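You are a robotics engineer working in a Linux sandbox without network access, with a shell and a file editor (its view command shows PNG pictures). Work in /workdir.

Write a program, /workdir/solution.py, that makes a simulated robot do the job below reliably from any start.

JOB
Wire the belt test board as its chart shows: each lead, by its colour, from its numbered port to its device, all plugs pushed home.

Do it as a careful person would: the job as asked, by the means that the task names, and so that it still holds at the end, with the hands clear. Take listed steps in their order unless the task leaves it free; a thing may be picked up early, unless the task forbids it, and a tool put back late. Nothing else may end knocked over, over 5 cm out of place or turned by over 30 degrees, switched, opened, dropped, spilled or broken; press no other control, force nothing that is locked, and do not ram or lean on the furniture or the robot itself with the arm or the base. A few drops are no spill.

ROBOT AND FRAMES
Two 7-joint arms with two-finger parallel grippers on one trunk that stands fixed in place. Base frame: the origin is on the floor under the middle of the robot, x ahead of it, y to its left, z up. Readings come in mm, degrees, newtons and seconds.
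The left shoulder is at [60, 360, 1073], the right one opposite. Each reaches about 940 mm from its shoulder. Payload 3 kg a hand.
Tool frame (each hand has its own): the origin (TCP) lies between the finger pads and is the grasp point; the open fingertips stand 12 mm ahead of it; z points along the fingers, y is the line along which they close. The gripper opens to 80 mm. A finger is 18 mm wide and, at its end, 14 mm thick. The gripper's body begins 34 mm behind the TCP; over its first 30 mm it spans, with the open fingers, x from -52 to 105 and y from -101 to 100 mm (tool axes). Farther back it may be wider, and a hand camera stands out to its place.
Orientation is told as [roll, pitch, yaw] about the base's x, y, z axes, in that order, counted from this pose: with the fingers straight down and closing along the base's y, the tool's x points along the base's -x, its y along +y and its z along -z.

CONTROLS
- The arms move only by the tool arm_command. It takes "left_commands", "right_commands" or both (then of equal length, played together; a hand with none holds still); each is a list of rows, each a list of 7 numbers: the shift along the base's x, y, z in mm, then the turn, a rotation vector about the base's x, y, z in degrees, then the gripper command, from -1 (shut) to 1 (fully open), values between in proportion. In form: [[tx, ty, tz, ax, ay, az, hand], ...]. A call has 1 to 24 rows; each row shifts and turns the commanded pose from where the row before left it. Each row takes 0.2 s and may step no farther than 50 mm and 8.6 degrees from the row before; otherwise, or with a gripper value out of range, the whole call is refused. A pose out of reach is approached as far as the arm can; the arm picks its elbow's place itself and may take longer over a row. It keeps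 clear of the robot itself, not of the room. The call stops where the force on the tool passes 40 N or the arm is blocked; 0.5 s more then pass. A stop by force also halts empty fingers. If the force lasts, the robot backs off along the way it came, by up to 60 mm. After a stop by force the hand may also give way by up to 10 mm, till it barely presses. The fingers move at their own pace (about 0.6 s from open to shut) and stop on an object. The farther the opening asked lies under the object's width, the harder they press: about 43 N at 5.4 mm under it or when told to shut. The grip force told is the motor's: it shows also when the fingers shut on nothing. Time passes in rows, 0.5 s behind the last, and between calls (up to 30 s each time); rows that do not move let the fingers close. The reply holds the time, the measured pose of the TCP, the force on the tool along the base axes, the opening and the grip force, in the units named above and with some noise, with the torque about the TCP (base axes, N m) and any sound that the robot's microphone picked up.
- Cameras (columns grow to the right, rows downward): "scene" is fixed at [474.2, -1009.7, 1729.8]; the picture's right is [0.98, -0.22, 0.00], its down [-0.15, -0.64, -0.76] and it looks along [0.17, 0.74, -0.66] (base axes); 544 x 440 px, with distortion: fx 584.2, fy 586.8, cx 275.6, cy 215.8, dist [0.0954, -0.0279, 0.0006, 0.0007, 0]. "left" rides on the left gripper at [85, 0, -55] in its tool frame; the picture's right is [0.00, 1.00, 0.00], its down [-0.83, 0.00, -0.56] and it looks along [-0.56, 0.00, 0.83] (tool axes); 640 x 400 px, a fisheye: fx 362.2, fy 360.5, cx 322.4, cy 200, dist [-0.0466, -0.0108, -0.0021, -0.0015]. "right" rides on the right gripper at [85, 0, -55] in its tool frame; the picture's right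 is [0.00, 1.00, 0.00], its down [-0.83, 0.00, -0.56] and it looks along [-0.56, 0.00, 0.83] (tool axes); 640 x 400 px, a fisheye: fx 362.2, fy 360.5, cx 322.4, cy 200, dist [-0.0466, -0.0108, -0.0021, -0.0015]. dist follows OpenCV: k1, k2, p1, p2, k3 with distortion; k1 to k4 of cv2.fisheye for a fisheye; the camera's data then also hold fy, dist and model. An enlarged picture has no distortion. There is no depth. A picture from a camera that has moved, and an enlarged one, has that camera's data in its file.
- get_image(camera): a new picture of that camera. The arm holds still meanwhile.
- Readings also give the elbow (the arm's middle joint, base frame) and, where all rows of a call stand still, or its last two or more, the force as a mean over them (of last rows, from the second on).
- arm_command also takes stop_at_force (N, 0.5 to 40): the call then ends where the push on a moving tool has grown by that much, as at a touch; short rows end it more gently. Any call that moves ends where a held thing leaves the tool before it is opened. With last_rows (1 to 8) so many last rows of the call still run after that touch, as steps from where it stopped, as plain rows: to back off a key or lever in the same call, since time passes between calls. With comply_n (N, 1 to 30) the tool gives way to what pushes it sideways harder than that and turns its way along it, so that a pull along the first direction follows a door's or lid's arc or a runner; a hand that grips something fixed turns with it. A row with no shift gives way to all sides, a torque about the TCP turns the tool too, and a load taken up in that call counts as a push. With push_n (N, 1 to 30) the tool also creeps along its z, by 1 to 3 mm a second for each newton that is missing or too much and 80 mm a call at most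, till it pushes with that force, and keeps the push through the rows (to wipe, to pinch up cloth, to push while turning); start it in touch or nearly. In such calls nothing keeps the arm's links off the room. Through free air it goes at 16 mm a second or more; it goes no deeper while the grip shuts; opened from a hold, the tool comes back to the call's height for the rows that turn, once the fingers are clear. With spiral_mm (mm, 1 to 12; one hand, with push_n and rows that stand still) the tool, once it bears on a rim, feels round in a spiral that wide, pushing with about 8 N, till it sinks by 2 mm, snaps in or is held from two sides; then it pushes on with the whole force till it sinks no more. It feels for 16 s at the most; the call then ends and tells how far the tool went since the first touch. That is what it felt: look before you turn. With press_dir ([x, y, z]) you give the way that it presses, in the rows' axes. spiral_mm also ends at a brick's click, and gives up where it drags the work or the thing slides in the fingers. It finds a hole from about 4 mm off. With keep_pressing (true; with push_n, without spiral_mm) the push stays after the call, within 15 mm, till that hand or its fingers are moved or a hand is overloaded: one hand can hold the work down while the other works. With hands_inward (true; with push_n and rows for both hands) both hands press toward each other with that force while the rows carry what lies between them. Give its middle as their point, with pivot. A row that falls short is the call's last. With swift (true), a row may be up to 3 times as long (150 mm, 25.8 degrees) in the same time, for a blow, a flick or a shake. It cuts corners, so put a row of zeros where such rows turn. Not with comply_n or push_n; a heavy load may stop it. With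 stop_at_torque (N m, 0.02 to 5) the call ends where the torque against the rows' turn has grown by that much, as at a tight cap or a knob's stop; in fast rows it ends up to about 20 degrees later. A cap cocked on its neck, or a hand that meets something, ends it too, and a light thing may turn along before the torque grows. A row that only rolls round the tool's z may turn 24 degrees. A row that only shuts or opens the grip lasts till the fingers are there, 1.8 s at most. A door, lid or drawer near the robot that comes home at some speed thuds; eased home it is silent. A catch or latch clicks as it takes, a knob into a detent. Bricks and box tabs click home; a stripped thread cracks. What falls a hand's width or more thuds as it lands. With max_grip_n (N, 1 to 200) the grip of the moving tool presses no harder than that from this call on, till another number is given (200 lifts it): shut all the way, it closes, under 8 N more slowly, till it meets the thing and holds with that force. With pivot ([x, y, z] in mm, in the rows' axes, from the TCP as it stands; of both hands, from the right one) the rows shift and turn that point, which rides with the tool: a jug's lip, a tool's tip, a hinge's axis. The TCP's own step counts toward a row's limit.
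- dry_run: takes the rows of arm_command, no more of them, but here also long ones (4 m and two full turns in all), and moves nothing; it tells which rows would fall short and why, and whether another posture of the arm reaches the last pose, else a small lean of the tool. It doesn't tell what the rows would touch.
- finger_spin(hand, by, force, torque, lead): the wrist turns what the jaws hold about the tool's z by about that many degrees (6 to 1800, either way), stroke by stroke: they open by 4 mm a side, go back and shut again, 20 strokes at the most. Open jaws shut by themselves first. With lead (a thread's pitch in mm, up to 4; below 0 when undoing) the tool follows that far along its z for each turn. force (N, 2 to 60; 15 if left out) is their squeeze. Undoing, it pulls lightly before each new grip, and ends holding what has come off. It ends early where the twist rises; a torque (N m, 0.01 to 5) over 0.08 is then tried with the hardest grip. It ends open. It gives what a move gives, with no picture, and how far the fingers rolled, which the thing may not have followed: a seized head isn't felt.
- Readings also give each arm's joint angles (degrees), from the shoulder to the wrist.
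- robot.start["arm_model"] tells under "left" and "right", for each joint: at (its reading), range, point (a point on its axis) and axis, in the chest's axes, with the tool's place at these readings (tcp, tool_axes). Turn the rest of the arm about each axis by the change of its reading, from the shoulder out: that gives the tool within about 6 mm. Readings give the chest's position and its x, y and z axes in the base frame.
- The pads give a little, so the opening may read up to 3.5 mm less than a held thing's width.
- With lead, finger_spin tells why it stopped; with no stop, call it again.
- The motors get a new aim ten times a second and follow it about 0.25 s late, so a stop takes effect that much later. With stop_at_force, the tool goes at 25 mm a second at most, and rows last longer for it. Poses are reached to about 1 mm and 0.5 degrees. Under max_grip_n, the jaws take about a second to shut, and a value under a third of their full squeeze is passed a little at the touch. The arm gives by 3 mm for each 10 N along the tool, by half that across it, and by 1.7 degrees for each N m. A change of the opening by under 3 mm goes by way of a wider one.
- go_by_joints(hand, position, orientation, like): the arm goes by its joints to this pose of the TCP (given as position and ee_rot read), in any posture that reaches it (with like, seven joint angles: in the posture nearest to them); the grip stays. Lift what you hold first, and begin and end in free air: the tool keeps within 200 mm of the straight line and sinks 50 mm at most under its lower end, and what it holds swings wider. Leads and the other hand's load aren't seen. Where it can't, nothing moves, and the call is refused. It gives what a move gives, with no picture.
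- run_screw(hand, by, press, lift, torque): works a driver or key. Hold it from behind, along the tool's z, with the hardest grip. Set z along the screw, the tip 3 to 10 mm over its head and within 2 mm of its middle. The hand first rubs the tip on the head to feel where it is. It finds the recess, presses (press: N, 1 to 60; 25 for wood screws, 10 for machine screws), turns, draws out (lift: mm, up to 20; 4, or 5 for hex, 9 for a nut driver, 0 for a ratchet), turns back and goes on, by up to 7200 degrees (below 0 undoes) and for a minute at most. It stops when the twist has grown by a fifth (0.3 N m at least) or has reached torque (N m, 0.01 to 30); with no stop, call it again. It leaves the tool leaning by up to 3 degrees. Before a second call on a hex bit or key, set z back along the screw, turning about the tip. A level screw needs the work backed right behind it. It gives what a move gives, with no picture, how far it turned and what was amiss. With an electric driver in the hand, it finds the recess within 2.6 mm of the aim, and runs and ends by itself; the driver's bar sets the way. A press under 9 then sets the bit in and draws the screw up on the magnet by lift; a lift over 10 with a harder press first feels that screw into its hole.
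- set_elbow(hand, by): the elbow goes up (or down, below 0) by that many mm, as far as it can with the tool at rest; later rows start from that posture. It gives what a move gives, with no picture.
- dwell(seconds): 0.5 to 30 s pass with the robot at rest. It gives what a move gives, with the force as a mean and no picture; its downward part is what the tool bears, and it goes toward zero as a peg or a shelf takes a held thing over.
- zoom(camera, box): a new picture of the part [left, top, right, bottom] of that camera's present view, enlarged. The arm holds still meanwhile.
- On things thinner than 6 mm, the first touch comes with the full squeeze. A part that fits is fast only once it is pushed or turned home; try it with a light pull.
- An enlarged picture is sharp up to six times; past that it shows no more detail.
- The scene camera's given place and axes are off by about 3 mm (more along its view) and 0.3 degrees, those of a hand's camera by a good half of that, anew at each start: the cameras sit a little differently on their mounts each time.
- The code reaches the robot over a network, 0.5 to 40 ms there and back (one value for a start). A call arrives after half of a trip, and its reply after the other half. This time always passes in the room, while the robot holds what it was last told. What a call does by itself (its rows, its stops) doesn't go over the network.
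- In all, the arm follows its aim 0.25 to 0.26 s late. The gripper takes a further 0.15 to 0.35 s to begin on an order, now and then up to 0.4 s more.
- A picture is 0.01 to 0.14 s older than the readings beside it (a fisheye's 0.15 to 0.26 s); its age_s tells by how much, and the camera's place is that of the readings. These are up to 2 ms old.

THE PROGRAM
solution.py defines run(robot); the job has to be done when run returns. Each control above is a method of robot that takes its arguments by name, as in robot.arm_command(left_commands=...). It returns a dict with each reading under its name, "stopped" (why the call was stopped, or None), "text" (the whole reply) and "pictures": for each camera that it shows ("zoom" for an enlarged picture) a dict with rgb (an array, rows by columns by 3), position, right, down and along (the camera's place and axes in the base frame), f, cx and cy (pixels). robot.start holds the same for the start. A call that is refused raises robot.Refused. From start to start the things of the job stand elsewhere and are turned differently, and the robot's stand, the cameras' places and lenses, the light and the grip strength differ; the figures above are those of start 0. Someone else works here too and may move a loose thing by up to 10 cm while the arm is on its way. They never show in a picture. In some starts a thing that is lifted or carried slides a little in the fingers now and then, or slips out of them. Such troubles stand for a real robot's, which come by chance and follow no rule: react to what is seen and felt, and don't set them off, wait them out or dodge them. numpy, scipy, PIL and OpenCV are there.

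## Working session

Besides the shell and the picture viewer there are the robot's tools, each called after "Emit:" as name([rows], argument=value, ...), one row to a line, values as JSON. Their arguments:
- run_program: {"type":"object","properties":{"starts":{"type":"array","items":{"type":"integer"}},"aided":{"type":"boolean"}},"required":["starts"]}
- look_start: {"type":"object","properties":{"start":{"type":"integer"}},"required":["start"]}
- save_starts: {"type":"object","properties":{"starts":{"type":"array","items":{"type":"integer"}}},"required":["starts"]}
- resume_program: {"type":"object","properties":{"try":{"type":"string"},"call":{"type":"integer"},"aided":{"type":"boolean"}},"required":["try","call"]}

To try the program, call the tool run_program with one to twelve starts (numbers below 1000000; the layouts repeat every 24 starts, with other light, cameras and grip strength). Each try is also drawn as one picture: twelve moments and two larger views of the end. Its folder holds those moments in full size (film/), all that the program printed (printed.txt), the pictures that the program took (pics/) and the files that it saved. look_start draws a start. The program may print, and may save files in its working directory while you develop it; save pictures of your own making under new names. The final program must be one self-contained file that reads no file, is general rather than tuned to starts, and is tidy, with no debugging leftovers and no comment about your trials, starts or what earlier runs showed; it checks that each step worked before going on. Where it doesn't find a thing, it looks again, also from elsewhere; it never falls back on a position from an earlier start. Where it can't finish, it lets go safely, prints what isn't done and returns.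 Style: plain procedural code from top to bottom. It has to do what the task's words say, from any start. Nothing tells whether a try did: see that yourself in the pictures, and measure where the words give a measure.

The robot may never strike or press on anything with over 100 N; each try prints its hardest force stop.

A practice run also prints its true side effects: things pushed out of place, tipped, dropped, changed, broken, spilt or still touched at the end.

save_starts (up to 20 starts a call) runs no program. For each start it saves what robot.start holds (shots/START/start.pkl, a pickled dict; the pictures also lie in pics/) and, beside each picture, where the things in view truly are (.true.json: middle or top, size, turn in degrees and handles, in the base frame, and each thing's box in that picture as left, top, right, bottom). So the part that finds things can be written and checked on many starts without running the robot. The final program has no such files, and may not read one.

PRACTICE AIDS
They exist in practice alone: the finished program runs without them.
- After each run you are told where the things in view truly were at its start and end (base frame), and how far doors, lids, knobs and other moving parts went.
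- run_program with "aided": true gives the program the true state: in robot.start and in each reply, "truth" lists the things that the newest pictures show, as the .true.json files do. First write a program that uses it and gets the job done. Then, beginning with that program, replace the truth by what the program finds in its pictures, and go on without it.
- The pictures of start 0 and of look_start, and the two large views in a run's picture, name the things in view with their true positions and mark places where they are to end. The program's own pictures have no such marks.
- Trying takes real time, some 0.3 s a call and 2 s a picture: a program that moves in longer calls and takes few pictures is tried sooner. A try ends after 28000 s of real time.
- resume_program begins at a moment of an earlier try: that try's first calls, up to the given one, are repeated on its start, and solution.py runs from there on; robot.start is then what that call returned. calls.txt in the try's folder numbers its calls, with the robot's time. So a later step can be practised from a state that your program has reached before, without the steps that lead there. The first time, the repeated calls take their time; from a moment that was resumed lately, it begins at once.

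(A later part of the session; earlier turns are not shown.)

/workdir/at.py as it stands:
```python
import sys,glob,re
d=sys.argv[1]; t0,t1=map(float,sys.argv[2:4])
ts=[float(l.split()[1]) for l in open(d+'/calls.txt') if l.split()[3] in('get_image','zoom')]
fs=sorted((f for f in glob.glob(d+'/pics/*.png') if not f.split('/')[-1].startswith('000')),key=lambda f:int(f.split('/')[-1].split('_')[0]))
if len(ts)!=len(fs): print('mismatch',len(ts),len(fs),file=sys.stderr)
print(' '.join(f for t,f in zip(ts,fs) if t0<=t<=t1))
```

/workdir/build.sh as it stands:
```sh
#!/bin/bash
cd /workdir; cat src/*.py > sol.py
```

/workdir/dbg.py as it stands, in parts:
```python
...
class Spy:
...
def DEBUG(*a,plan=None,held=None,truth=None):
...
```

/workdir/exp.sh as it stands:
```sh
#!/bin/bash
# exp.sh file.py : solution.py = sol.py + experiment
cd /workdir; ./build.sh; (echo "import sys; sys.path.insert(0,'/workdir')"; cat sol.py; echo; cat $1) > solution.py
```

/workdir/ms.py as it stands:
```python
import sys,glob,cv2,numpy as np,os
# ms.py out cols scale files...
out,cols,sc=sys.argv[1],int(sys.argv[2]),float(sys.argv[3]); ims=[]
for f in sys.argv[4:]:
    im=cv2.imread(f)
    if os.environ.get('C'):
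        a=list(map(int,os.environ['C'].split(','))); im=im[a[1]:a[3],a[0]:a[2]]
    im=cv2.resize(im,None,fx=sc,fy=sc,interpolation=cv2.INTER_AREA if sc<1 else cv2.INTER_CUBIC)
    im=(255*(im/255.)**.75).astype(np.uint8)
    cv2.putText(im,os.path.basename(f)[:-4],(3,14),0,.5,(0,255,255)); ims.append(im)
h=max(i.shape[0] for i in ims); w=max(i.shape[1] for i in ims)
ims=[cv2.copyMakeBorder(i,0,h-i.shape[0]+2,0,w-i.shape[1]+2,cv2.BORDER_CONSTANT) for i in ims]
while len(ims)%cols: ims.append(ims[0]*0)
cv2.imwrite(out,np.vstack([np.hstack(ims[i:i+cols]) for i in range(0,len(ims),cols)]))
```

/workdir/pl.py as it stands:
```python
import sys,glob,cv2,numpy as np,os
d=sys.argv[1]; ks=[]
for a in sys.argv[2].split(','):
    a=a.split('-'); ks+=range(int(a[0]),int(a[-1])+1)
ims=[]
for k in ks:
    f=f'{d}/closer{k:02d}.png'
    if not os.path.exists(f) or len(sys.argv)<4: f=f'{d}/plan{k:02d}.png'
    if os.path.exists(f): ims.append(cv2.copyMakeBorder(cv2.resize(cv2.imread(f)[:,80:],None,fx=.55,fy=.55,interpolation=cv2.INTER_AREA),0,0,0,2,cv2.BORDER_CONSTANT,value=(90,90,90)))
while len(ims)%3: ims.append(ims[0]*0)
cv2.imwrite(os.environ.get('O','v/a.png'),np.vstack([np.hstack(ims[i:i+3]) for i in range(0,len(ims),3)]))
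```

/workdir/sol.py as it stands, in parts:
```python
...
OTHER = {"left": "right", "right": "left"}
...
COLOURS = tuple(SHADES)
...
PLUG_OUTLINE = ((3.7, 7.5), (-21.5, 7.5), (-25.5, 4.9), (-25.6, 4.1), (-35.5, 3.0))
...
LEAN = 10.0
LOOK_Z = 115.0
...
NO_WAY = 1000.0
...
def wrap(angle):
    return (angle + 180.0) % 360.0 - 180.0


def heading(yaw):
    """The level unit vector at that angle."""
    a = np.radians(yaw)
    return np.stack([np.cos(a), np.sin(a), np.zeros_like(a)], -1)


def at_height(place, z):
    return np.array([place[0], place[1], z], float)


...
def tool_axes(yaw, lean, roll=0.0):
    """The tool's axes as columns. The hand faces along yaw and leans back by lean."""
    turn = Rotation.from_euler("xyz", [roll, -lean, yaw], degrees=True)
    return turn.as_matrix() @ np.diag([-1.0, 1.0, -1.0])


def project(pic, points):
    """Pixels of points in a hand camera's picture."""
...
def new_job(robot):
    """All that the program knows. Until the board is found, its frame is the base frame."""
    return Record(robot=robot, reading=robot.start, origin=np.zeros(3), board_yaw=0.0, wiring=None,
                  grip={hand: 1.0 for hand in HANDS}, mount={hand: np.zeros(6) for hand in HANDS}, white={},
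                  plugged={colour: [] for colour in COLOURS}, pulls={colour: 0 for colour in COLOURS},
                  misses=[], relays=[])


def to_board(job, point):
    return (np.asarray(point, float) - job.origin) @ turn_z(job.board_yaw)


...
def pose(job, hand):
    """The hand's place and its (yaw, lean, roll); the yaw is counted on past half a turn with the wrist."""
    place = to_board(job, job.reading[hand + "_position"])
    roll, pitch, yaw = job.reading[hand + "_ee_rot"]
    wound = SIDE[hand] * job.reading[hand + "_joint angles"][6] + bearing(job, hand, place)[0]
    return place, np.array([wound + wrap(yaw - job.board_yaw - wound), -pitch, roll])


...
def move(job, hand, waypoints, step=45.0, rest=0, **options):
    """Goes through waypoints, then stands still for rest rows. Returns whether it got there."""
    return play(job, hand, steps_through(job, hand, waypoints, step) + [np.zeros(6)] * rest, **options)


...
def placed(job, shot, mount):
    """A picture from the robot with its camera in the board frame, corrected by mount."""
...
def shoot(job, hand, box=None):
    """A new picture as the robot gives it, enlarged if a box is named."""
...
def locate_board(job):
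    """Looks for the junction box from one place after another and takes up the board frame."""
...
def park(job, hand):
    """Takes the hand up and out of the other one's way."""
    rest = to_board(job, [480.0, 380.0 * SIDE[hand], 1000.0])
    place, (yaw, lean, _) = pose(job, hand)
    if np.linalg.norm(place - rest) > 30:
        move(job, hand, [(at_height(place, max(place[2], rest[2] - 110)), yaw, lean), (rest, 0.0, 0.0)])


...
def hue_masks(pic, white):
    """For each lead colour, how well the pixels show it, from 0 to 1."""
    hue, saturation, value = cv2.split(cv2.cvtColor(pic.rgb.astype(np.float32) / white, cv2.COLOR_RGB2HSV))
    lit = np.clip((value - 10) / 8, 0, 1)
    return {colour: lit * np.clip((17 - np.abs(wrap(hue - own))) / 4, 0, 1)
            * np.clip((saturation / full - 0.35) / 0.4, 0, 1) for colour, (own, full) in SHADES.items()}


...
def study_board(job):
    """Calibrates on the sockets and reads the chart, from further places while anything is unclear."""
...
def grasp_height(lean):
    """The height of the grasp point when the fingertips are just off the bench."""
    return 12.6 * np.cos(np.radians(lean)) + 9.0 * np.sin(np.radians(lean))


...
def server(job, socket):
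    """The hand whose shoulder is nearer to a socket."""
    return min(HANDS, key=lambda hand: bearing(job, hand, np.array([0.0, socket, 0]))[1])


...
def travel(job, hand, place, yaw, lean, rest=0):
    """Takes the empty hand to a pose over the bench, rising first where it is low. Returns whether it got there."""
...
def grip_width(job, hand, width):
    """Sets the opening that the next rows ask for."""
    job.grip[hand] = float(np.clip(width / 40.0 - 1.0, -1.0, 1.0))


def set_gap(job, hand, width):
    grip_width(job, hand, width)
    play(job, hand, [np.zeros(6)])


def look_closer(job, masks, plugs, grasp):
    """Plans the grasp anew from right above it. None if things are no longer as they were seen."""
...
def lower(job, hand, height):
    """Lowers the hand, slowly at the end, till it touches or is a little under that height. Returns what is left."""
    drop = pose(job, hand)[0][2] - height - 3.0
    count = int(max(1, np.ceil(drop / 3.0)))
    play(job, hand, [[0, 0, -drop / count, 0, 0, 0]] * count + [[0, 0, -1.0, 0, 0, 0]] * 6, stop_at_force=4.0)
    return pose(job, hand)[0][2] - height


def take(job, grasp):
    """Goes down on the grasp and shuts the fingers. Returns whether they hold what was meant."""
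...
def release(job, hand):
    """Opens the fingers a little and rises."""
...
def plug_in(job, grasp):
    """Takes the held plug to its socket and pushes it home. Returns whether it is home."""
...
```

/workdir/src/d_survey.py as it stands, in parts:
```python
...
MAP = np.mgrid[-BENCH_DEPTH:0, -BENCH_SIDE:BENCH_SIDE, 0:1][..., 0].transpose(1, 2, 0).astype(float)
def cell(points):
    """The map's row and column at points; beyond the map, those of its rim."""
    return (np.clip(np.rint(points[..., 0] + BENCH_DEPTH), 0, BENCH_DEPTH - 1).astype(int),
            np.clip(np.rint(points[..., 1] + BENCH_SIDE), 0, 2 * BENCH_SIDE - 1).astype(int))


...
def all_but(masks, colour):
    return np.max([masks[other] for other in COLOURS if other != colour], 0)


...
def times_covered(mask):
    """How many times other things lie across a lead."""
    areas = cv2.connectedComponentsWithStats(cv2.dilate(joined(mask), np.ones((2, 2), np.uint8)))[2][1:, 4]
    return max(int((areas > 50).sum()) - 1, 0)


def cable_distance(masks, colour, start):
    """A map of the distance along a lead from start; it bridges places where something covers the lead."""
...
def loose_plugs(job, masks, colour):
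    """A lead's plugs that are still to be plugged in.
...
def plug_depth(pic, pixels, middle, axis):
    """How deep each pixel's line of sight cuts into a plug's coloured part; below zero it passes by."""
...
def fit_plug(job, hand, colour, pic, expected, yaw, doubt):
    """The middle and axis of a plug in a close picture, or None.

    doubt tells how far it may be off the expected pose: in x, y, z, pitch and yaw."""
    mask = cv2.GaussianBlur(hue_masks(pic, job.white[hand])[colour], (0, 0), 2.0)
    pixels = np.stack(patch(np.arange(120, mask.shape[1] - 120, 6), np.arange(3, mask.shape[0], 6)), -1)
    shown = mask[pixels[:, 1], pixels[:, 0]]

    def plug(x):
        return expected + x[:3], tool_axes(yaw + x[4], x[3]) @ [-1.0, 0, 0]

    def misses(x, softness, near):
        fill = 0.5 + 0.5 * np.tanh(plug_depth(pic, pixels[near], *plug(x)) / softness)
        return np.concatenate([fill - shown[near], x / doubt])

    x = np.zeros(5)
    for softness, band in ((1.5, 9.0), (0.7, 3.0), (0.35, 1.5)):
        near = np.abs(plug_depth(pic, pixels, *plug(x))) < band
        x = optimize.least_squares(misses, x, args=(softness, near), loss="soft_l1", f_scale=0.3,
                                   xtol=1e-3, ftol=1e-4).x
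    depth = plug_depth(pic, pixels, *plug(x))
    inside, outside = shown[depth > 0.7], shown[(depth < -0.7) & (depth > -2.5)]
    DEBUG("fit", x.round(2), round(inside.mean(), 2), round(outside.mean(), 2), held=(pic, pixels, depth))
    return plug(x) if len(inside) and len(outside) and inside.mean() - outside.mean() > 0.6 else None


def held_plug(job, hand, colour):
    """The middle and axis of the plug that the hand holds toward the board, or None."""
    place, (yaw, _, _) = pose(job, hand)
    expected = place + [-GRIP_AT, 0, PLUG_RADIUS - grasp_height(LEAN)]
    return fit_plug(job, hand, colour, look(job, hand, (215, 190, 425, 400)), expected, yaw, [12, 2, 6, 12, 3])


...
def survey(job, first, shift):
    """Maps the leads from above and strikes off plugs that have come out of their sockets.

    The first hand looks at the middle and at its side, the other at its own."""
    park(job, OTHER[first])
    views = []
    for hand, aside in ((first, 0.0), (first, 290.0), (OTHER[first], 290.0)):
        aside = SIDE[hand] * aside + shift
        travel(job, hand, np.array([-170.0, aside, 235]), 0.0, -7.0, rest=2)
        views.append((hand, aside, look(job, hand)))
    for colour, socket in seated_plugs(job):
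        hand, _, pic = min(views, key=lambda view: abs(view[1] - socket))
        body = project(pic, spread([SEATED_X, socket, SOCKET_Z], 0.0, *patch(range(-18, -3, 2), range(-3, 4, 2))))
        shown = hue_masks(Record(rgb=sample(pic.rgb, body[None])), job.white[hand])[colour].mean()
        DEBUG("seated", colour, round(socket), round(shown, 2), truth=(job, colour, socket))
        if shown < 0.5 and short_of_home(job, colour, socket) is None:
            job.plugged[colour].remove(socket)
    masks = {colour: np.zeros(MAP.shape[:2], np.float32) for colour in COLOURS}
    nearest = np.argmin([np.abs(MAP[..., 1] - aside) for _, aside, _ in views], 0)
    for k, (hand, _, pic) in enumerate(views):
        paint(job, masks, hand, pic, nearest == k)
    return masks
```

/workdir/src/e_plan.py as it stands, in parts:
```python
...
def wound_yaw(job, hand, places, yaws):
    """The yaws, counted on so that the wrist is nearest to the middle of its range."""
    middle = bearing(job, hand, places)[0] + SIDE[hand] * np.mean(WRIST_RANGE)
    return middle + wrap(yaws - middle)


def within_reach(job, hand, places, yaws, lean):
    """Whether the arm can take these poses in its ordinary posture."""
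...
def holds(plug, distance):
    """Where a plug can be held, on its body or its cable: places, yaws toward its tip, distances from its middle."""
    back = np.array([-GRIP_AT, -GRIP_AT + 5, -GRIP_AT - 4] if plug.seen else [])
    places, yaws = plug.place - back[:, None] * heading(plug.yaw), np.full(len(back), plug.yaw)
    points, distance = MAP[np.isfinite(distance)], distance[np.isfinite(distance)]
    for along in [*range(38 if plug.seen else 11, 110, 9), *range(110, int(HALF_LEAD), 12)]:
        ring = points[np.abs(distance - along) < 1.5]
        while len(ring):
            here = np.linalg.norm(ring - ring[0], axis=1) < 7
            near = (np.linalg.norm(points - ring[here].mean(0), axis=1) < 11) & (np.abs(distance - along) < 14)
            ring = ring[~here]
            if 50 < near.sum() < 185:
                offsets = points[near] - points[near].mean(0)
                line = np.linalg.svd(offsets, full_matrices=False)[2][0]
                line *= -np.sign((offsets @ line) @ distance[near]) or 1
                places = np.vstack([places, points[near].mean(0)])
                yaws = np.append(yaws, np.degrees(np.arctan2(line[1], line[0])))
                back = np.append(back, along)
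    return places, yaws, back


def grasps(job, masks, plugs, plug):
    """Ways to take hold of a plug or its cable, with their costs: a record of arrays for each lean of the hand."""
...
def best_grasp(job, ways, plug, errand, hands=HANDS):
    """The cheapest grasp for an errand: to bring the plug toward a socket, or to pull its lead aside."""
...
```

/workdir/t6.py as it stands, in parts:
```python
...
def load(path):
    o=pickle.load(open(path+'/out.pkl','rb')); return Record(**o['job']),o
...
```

View /workdir/v/a.png

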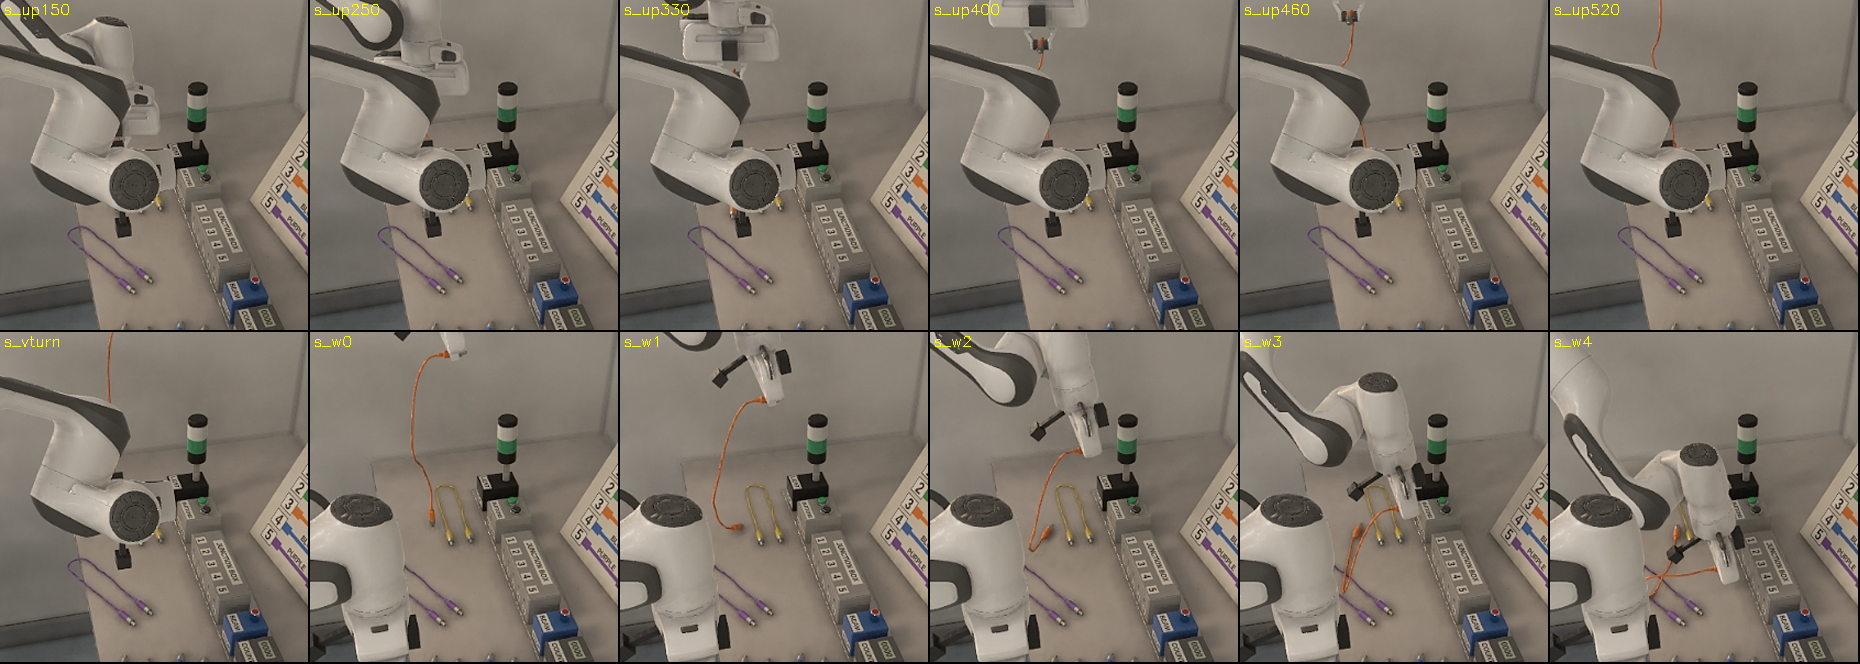

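View /workdir/v/b.png

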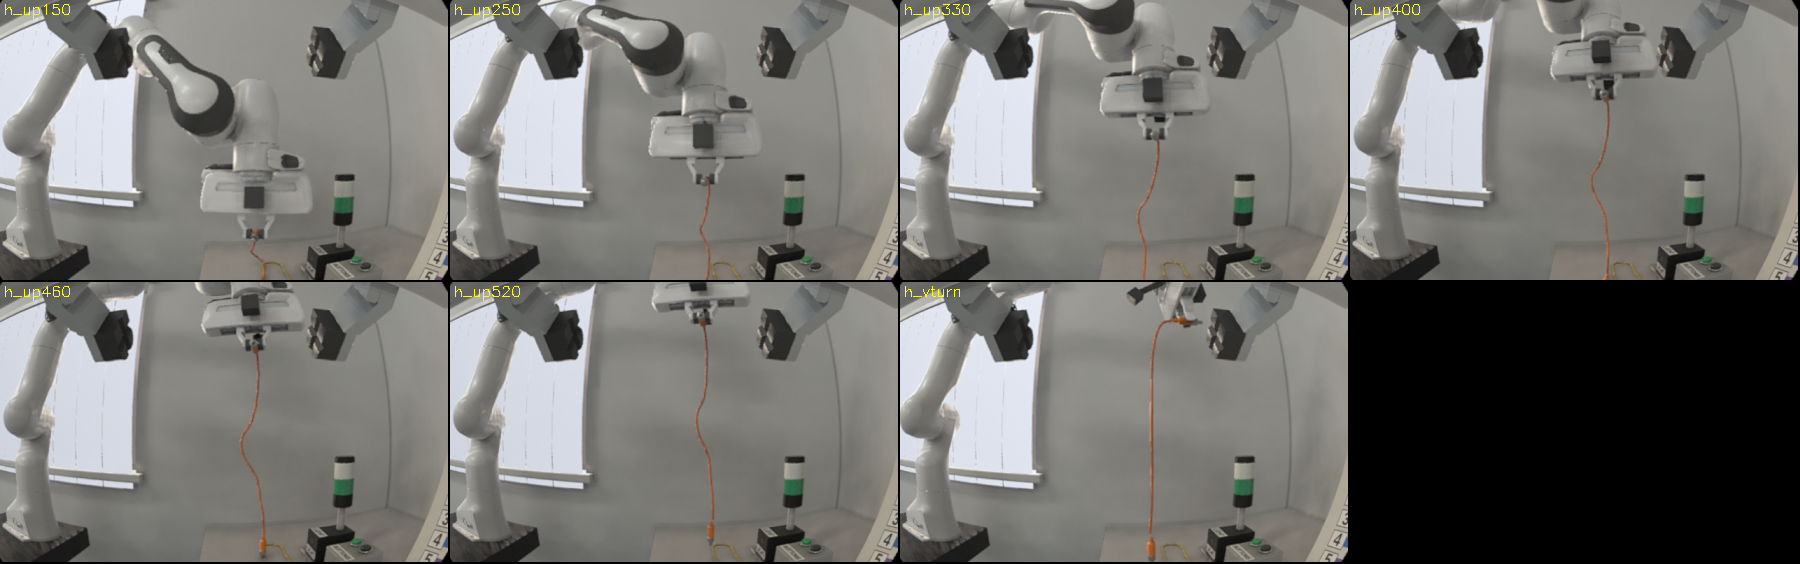

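```bash
cd /workdir; sed -n '44,56p' runs/016_start0/calls.txt | cut -c1-260; grep -n "" runs/015_start0/calls.txt | sed -n '140,148p' | cut -c1-260; python3 ms.py v/a.png 5 .8 runs/016_start0/fit01_01.png runs/016_start18/fit01_01.png runs/015_start7/fit07_02.png runs/015_start7/fit08_04.png runs/015_start7/fit17_12.png; python3 pl.py runs/016_start0 2; cp v/a.png v/c.png; python3 ms.py v/a.png 5 .8 runs/016_start0/fit01_01.png runs/016_start18/fit01_01.png runs/015_start7/fit07_02.png runs/015_start7/fit08_04.png runs/015_start7/fit17_12.png
```

```text
44 70.0 s arm_command
45 72.6 s arm_command
46 73.4 s arm_command
47 74.5 s arm_command
48 78.8 s arm_command
49 81.2 s arm_command
50 81.2 s get_image
51 81.2 s get_image
52 83.4 s arm_command
53 83.5 s get_image
54 83.5 s get_image
55 85.5 s arm_command
56 85.5 s get_image
140:140 222.7 s arm_command
141:141 225.2 s arm_command
142:142 226.0 s arm_command
143:143 227.1 s arm_command
144:144 228.7 s arm_command
145:145 232.6 s arm_command
146:146 234.3 s arm_command
147:147 234.4 s zoom
148:148 237.3 s arm_command
```

View /workdir/v/a.png

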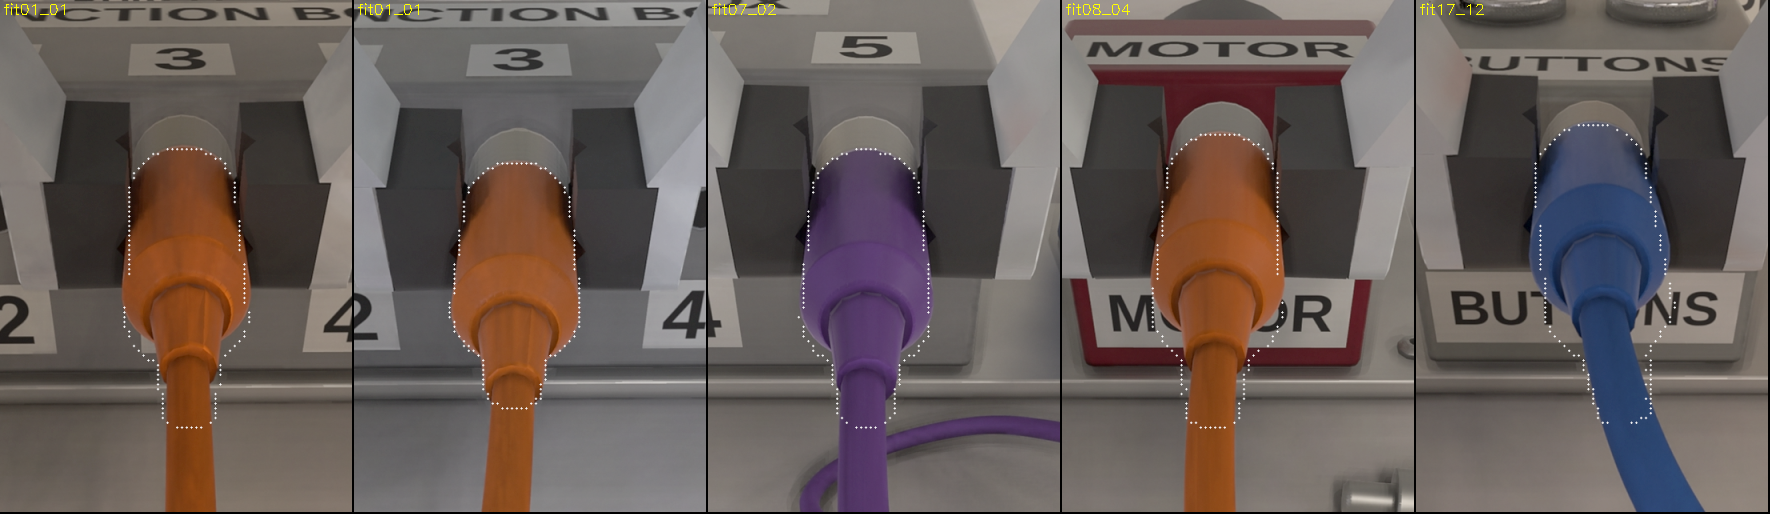

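```bash
cd /workdir; cp -r src src_v2; python3 - <<'EOF'
import re
p='/workdir/src/d_survey.py'; s=open(p).read()
s=s.replace('''    def plug(x):
        return expected + x[:3], tool_axes(yaw + x[4], x[3]) @ [-1.0, 0, 0]

''','''    def plug(x):
        return expected + x[:3], tool_axes(yaw + x[4], x[3]) @ [-1.0, 0, 0]

    def before_cable(x):
        middle, axis = plug(x)
        tail, front = project(pic, [middle + (PLUG_OUTLINE[-1][0] + 3) * axis, middle])
        return (pixels - tail) @ (front - tail) > 0

''')
s=s.replace("near = np.abs(plug_depth(pic, pixels, *plug(x))) < band\n","near = (np.abs(plug_depth(pic, pixels, *plug(x))) < band) & before_cable(x)\n")
s=s.replace('''    inside, outside = shown[depth > 0.7], shown[(depth < -0.7) & (depth > -2.5)]
    DEBUG("fit", x.round(2), round(inside.mean(), 2), round(outside.mean(), 2), held=(pic, pixels, depth))
    return plug(x) if len(inside) and len(outside) and inside.mean() - outside.mean() > 0.6 else None
''','''    inside, outside = shown[depth > 0.7], shown[(depth < -0.7) & (depth > -2.5) & before_cable(x)]
    contrast = inside.mean() - outside.mean() if len(inside) and len(outside) else 0.0
    DEBUG("fit", x.round(2), round(contrast, 2), held=(pic, pixels, depth))
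    return plug(x) if contrast > 0.6 else None
''')
open(p,'w').write(s)
EOF
./build.sh; cat > tfit.py <<'EOF'
import sys,glob,json,pickle,numpy as np,cv2,os
sys.path.insert(0,'/workdir'); import sol as S
from types import SimpleNamespace as R
out=[]
def D(*a,**k): out.append((a,k))
S.DEBUG=D
res=[]
for d in sys.argv[1:]:
    job=R(**pickle.load(open(d+'/plan01.pkl','rb'))[0])
    for f in sorted(glob.glob(d+'/pics/*zoom*.png')):
        j=json.load(open(f[:-4]+'.json')); rgb=cv2.imread(f)[...,::-1].copy()
        shot=dict(j,rgb=rgb); shot['grey']=rgb.mean(-1)
        p0=S.placed(job,shot,np.zeros(6))
        if not 120<p0.position[2]<134: continue
        best=None
        for hand in S.HANDS:
            pic=S.placed(job,shot,job.mount[hand])
            place=p0.position-S.tool_axes(0,10)@[85,0,-55]
            if not any(abs(place[1]-s.y)<6 for s in job.sockets): continue
            ms=S.hue_masks(pic,job.white[hand]); c=max(ms,key=lambda c:ms[c][200:450,280:360].sum())
            if hand!=S.server(job,place[1]): continue
            exp=place+[-S.GRIP_AT,0,S.PLUG_RADIUS-S.grasp_height(10)]
            S.fit_plug(job,hand,c,pic,exp,0.0,eval(os.environ.get('DO','[12,2,6,12,3]')))
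            a,k=out[-1]; res.append(a[1]); print(d[-6:],os.path.basename(f)[:3],c[0],a[1],a[2],end=' | ' if len(res)%2 else '\n')
res=np.array(res); print('\n',res.mean(0).round(2),res.std(0).round(2))
EOF
python3 tfit.py runs/015_start{0,7,13,18} runs/016_start{0,18}
```

```text
start0 114 p [-3.62  1.76 -0.52 -1.56 -0.01] 1.0 | start0 145 p [-4.55  1.06 -0.79 -2.6  -0.35] 1.0
start0 175 o [-2.87  0.45 -0.5  -2.55  0.11] 0.99 | start0 366 y [-5.2   2.   -0.6  -1.94  1.3 ] 1.0
start0 392 y [-6.65 -0.92 -1.21 -0.96  0.1 ] 1.0 | start0 476 b [-4.99  1.21 -0.46 -1.75  0.6 ] 0.99
start7 111 p [-3.6   0.28  0.24 -2.23  0.68] 0.99 | start7 202 p [-4.05 -0.88 -0.59 -1.76  0.42] 0.99
start7 212 p [-4.16 -0.1  -0.84 -1.98  0.13] 0.99 | start7 246 o [-3.2   0.09  1.25 -2.67 -0.1 ] 0.98
start7 255 o [-3.4  -0.41  0.78 -1.73 -0.06] 0.98 | start7 281 o [-3.24  0.27  0.48 -2.19  0.6 ] 0.99
start7 310 y [-8.65  0.52  0.76 -1.64 -0.14] 0.99 | start7 363 y [-3.41 -0.21  0.47 -2.45  0.45] 0.99
start7 372 y [-3.43 -0.15  0.29 -0.58  0.34] 0.99 | start7 426 g [-2.23  0.62  0.06 -2.12  0.81] 0.99
start7 451 g [-8.34 -2.97  0.67 -0.55 -0.25] 0.99 | start7 500 b [-6.03  0.46  1.51 -8.89  1.1 ] 0.95
start7 510 b [-6.1   0.68  0.99 -8.86  0.81] 0.95 | start7 519 b [-5.78  0.77  1.57 -8.13  0.5 ] 0.96
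start7 554 b [-5.02  0.67  2.69  3.26 -0.38] 0.99 | start7 682 b [-3.6  -0.25  0.28 -2.15  0.15] 0.99
tart13 112 p [-10.12   1.28  -0.63  -1.29  -0.64] 1.0 | tart13 142 p [-4.16 -0.03 -0.04 -2.16  0.08] 0.99
tart13 175 p [-3.19  0.3  -0.67 -3.34 -0.52] 0.99 | tart13 208 o [-3.83 -0.37 -0.89 -2.63 -0.56] 0.97
tart13 263 o [-5.86  0.36 -0.23 -3.72  0.01] 0.99 | tart13 316 y [-5.44  1.4  -0.94 -2.76 -0.08] 0.99
tart13 344 y [-4.99  0.15  0.63 -4.39  0.38] 0.99 | tart13 399 b [-3.26 -0.38 -0.61 -3.18  0.58] 0.98
tart13 454 b [-5.15  1.33 -0.63 -6.14  0.52] 0.98 | tart13 463 b [-5.13  0.8  -0.88 -5.18 -0.1 ] 0.98
tart18 116 p [-7.22  1.2  -1.88 -2.12  0.18] 1.0 | tart18 179 p [-3.51  0.73 -2.73 -1.57  0.21] 0.99
tart18 209 o [-5.56  1.37 -0.6  -2.74 -0.57] 0.98 | tart18 269 o [-5.02  0.51 -0.35 -2.36  0.42] 0.98
tart18 323 y [-3.42  0.93 -1.52  0.13  0.37] 0.98 | tart18 351 y [-5.46  1.52 -1.13 -2.45  0.21] 0.99
tart18 405 b [-4.46  0.6  -1.29 -2.44  1.1 ] 0.99 | tart18 527 b [-3.55  1.49 -0.71 -0.6   0.55] 0.99
tart18 586 g [-3.89  0.79 -1.78 -3.68  0.85] 0.99 | tart18 616 g [ -8.14   1.22  -1.14 -10.14  -0.68] 0.95
start0 096 o [-2.48 -0.29  0.83 -2.11 -0.26] 0.98 | start0 107 o [-2.76 -0.15  0.27 -3.11  0.02] 0.98
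tart18 096 o [-5.71  1.05  0.04 -1.91 -0.25] 0.99 | 
 [-4.77  0.46 -0.23 -2.8   0.19] [1.72 0.86 1.01 2.39 0.48]
```

```bash
cd /workdir; cat > tfit.py <<'EOF'
import sys,glob,json,pickle,re,numpy as np,cv2,os
sys.path.insert(0,'/workdir'); import sol as S
from types import SimpleNamespace as R
out=[]
def D(*a,**k): out.append((a,k))
S.DEBUG=D
cases=[]
for d in sys.argv[1:]:
    job=R(**pickle.load(open(d+'/plan01.pkl','rb'))[0])
    L=open(d+'/log.txt').read().split('\n'); held=[]
    for i,l in enumerate(L):
        if l.startswith('closer') : hand={'L':'left','R':'right'}.get(l.split()[6] if len(l.split())>6 else '')
        if l.startswith('fit') and not L[i+1].startswith('inspect'):
            x=np.array(re.search(r'\[(.*?)\]',l).group(1).split(),float)
            p=np.array(re.search(r'\[(.*?)\]',L[i+1]).group(1).split(),float) if L[i+1].startswith('push') and L[i+1].endswith('True') else None
            held.append((x,p,hand))
    k=0
    for f in sorted(glob.glob(d+'/pics/*zoom*.png')):
        j=json.load(open(f[:-4]+'.json')); rgb=cv2.imread(f)[...,::-1].copy()
        shot=dict(j,rgb=rgb); shot['grey']=rgb.mean(-1)
        p0=S.placed(job,shot,np.zeros(6)); place=p0.position-S.tool_axes(0,10)@[85,0,-55]
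        if abs(place[2]-88)>4 or abs(place[0]+68)>5: continue
        x,p,hand=held[k]; k+=1
        if p is None or abs(x[3])>5: continue
        pic=S.placed(job,shot,job.mount[hand]); ms=S.hue_masks(pic,job.white[hand]); c=max(ms,key=lambda c:ms[c][200:450,280:360].sum())
        exp=place+[-S.GRIP_AT,0,S.PLUG_RADIUS-S.grasp_height(10)]
        tip=exp+x[:3]+25.5*S.tool_axes(x[4],x[3])@[-1,0,0]-place
        Rm=S.tool_axes(0,10-round(x[3]))@S.tool_axes(0,10).T
        true=Rm.T@(Rm@tip-p+[11,0,0])
        cases.append((d[-6:]+' '+os.path.basename(f)[:3],job,hand,c,pic,exp,place,true,tip))
print('old',np.mean([c[8]-c[7] for c in cases],0).round(2),np.std([c[8]-c[7] for c in cases],0).round(2),len(cases))
for do in ([12,2,6,12,3],[12,2,6,2,3],[12,2,6,.5,3],[12,2,6,.1,3]):
    e=[];ps=[]
    for n,job,hand,c,pic,exp,place,true,_ in cases:
        m,a=S.fit_plug(job,hand,c,pic,exp,0.0,do); e.append(m+25.5*a-place-true); ps.append(out[-1][0][1][3])
    e=np.array(e); print(do,e.mean(0).round(2),e.std(0).round(2),np.abs(e).max(0).round(1),'pitch',np.mean(ps).round(1),np.std(ps).round(1), 'worst',cases[np.abs(e[:,2]).argmax()][0])
    print(np.round(e[:,2],1).tolist())
EOF
python3 tfit.py runs/015_start{0,7,13,18}
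```

```text
old [0.81 0.41 0.13] [0.74 0.32 0.44] 33
[12, 2, 6, 12, 3] [ 0.45  0.84 -0.28] [0.81 0.68 0.67] [3.1 1.7 2.7] pitch -2.5 1.7 worst tart18 616
[0.7, 0.2, 0.3, -0.8, 0.1, -0.3, -0.4, 0.2, -0.4, 0.6, -0.2, -0.7, -0.6, -0.2, -0.1, -0.1, 0.0, -0.0, -0.1, -0.0, 0.2, -0.9, -0.4, -1.5, -1.3, -0.2, 0.6, 0.1, -0.6, 0.3, 0.3, -1.1, -2.7]
[12, 2, 6, 2, 3] [ 0.64  0.84 -0.2 ] [0.82 0.67 0.66] [3.4 1.7 2.6] pitch -2.2 1.7 worst tart18 616
[0.8, 0.3, 0.3, -0.7, 0.1, -0.2, -0.3, 0.3, -0.3, 0.7, -0.2, -0.6, -0.5, -0.2, -0.0, 0.0, 0.1, 0.1, -0.0, 0.1, 0.2, -0.8, -0.3, -1.4, -1.2, -0.1, 0.7, 0.1, -0.5, 0.4, 0.4, -1.1, -2.6]
[12, 2, 6, 0.5, 3] [1.28 0.84 0.1 ] [0.87 0.67 0.65] [4.3 1.7 2.1] pitch -1.0 1.5 worst tart18 616
[1.0, 0.7, 0.7, -0.4, 0.3, 0.1, -0.0, 0.6, -0.0, 1.0, 0.1, -0.5, -0.1, -0.1, 0.3, 0.4, 0.4, 0.4, 0.3, 0.4, 0.5, -0.5, -0.1, -1.0, -0.9, 0.2, 1.0, 0.1, -0.1, 0.7, 0.5, -0.7, -2.1]
[12, 2, 6, 0.1, 3] [1.89 0.84 0.33] [1.49 0.67 0.57] [8.3 1.7 1.2] pitch -0.0 0.0 worst start7 281
[1.1, 0.9, 0.9, -0.3, 0.3, 0.2, 0.2, 0.7, 0.1, 1.2, 0.2, -0.5, 0.0, -0.1, 0.5, 0.5, 0.8, 0.5, 0.8, 0.7, 1.1, -0.1, 0.8, -0.9, -0.9, 0.5, 1.2, 0.1, 0.0, 0.9, 0.5, -0.3, -0.6]
```

```bash
cd /workdir; a=$(python3 at.py runs/015_start0 125 130); b=$(python3 at.py runs/015_start13 125 135); echo $a $b; python3 - <<EOF
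import cv2,numpy as np
fs="$a $b".split()
ims=[(255*(cv2.imread(f)[::-1,::-1]/255.)**.7).astype('uint8') for f in fs if 'right' in f][:4]
ims+= [cv2.resize((255*(cv2.imread('shots/%d/pics/000_scene.png'%s)/255.)**.7).astype('uint8'),(640,400)) for s in (7,18)]
while len(ims)%3: ims.append(ims[0]*0)
cv2.imwrite('v/a.png',np.vstack([np.hstack(ims[i:i+3]) for i in range(0,len(ims),3)]))
EOF
```

```text
runs/015_start0/pics/094_right.png runs/015_start0/pics/096_left.png runs/015_start13/pics/093_right.png runs/015_start13/pics/095_right.png runs/015_start13/pics/097_left.png
```

View /workdir/v/a.png

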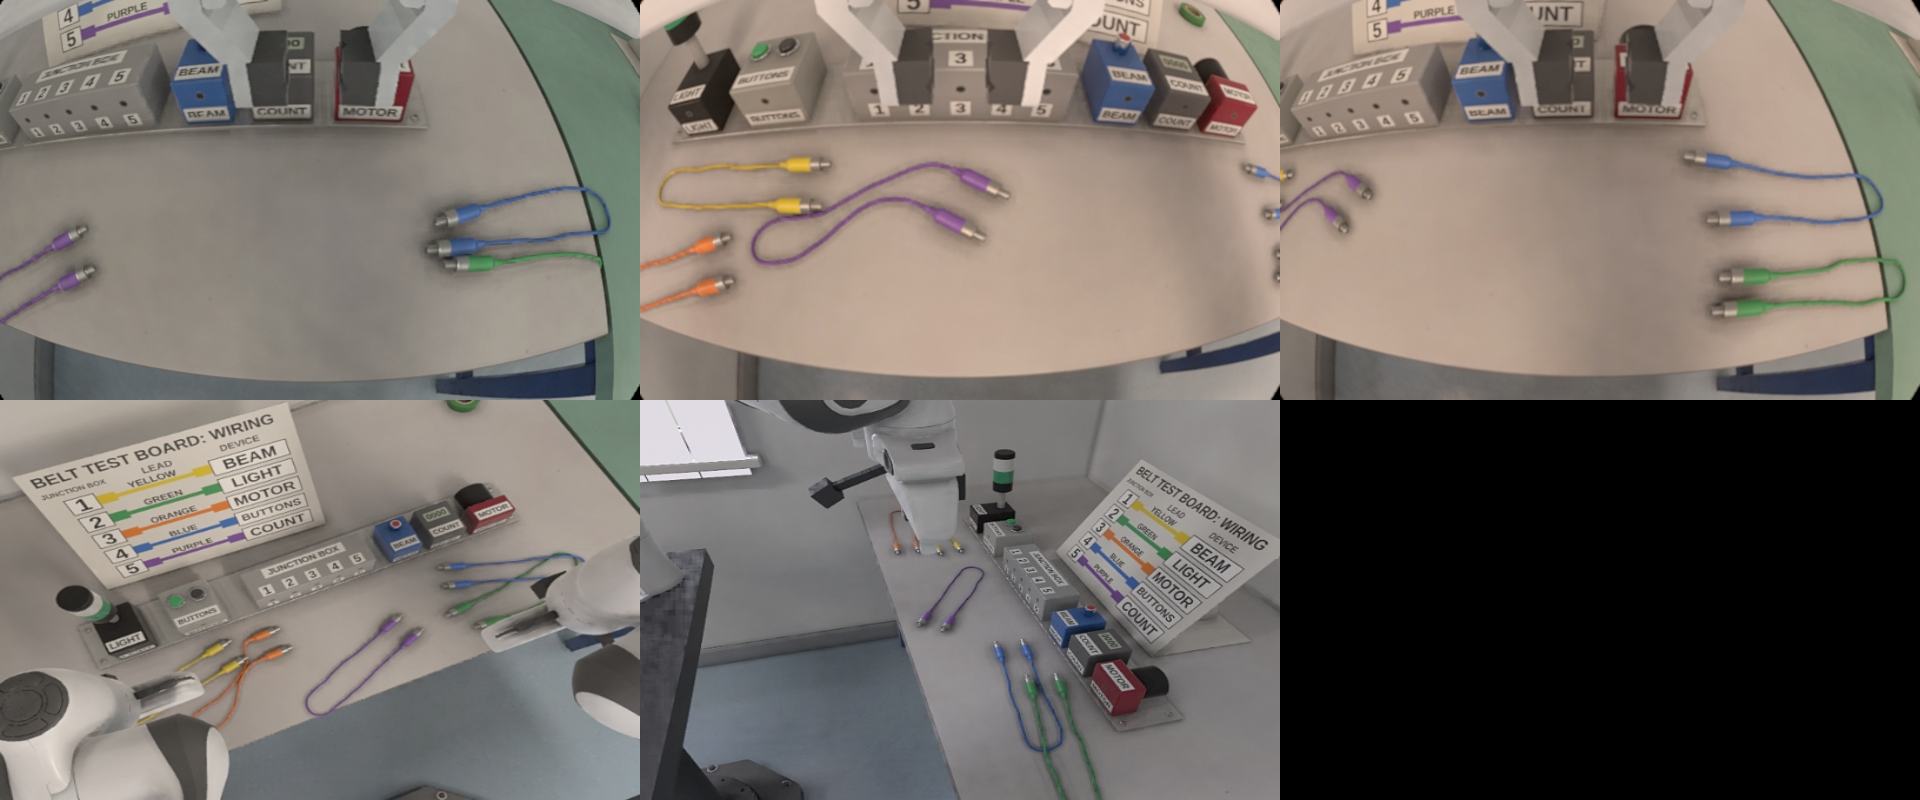

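```bash
cd /workdir; cat > ex/lift2.py <<'EOF'
import dbg
def snap(job, tag, colour, save=True):
    out = job.robot.get_image(camera="scene")
    if save: cv2.imwrite("s_%s.png" % tag, out["pictures"]["scene"]["rgb"][..., ::-1])
    t = out.get("truth"); t = t.get('things', t) if isinstance(t, dict) else t
    if isinstance(t, dict): t = [x for v in t.values() for x in (v.get('things', []) if isinstance(v, dict) else v)]
    DEBUG(tag, [(to_board(job, x["centre"]).round().astype(int).tolist(), x.get("tilt")) for x in t if x["name"].startswith(colour + " plug")])
def state(job, hand):
    masks = survey(job, hand, 0.0)
    return masks, [p for c in COLOURS for p in loose_plugs(job, masks, c)]
def apex(job, masks, plugs, colour):
    best = Record(cost=NO_WAY)
    own = [p for p in plugs if p.colour == colour and p.seen]
    mean = np.mean([p.place for p in own], 0)
    for plug in own:
        for way in grasps(job, masks, plugs, plug)[:2]:
            yaw = wound_yaw(job, "right", way.place, way.yaw)
            d = mean - way.place
            facing = yaw + wrap(90 - np.degrees(np.arctan2(d[:, 1], d[:, 0])))
            cost = way.cost + np.abs(way.back - 235) / 15 + NO_WAY * ~within_reach(job, "right", way.place, yaw, way.lean) + np.abs(facing) / 90
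            k = cost.argmin()
            if cost[k] < best.cost:
                best = Record(cost=cost[k], plug=plug, errand=Record(socket=None), hand="right", direct=False, place=way.place[k], yaw=yaw[k], lean=way.lean, flip=way.flip, width=way.width[k], back=way.back[k], on_body=False, facing=facing[k])
    return best
def run(robot):
    robot = dbg.Spy(robot); job = new_job(robot)
    park(job, "right"); locate_board(job); study_board(job)
    DEBUG("y0", job.origin.round())
    todo = ["blue", "green"]; lanes = [-85.0, -185.0]
    while todo:
        masks, plugs = state(job, "right")
        colour = min(todo, key=lambda c: times_covered(masks[c]) * 300 + np.mean([p.place[1] for p in plugs if p.colour == c])); todo.remove(colour)
        own = [p for p in plugs if p.colour == colour]
        if len(own) == 2: DEBUG("length", cable_distance(masks, colour, own[0].place)[cell(own[1].place - 5 * heading(own[1].yaw))] + 5)
        g = apex(job, masks, plugs, colour)
        DEBUG("plan", plan=(job, masks, plugs, g))
        park(job, "left"); grip_width(job, "right", g.width); travel(job, "right", at_height(g.place, LOOK_Z), g.yaw, g.lean)
        if not take(job, g): release(job, "right"); continue
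        others = all_but(masks, colour) * (MAP[..., 1] < -380)
        lane = min(lanes, key=lambda x: others[np.abs(MAP[..., 0] - x) < 45].sum() / 8 + abs(x - g.place[0])); lanes.remove(lane)
        L = max(g.back, 470 - g.back); top = L + 75
        move(job, "right", [(at_height(g.place, top), g.yaw, LEAN)], step=25.0)
        move(job, "right", [(np.array([lane, -385.0 - 30, top]), g.facing, LEAN)], step=20.0, rest=3)
        snap(job, "top" + colour, colour)
        move(job, "right", [(np.array([lane, -385.0 - 30, L + 10]), g.facing, LEAN), (np.array([lane, -415 - 0.55 * L, 0.62 * L]), g.facing, LEAN), (np.array([lane, -590.0 - 20, 40]), g.facing, LEAN)], step=20.0)
        lower(job, "right", 16.0); DEBUG("down", pose(job, "right")[0].round())
        set_gap(job, "right", 28); release(job, "right")
    move(job, "right", [(np.array([-200.0, -450, 330]), -70.0, 35.0)], rest=2)
    cv2.imwrite("side.png", shoot(job, "right")["rgb"][::-1, ::-1, ::-1])
    masks, plugs = state(job, "right")
    # the left front lead, by its rear plug
    colour = min(("orange", "yellow"), key=lambda c: times_covered(masks[c]) * 300 + np.mean([p.place[0] for p in plugs if p.colour == c]))
    plug = max([p for p in plugs if p.colour == colour], key=lambda p: p.place[0])
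    s = job.wiring[colour][0]
    g = best_grasp(job, grasps(job, masks, plugs, plug), plug, Record(socket=s))
    DEBUG("plan", plan=(job, masks, plugs, g))
    park(job, OTHER[g.hand]); g = look_closer(job, masks, plugs, g)
    if g is None or not g.direct or not take(job, g): return
    hand = g.hand
    move(job, hand, [(at_height(g.place, 450), g.yaw, LEAN)], step=25.0)
    move(job, hand, [(np.array([-100.0, s + 300, 540]), 0.0, 40.0)], step=20.0, rest=3)
    snap(job, "hang", colour); DEBUG("pose", *[a.round() for a in pose(job, hand)], s + 300)
    move(job, hand, [(np.array([-100.0, s + 300, 470]), 0.0, 40.0), (np.array([-68.0, s, 88]), 0.0, LEAN)], step=20.0)
    if plug_in(job, g): job.plugged[colour].append(s)
    release(job, hand)
    masks, plugs = state(job, hand)
    DEBUG("plan", plan=(job, masks, plugs, None))
    DEBUG("B", [(p.place.round(), p.yaw) for p in plugs if p.colour == colour])
EOF
sed -i 's/for along in \[\*range(38 if plug.seen else 11, 110, 9), \*range(110, int(HALF_LEAD), 12)\]/for along in [*range(38 if plug.seen else 11, 110, 9), *range(115, 260, 10)]/; ' src/e_plan.py
sed -i 's/expected, yaw, \[12, 2, 6, 12, 3\]/expected, yaw, [12, 2, 6, 2, 3]/; s/np.array(\[-170.0, aside, 235\]), 0.0, -7.0/np.array([-180.0, aside, 250]), 0.0, -3.0/' src/d_survey.py
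./exp.sh ex/lift2.py
```

```text
(no output)
```

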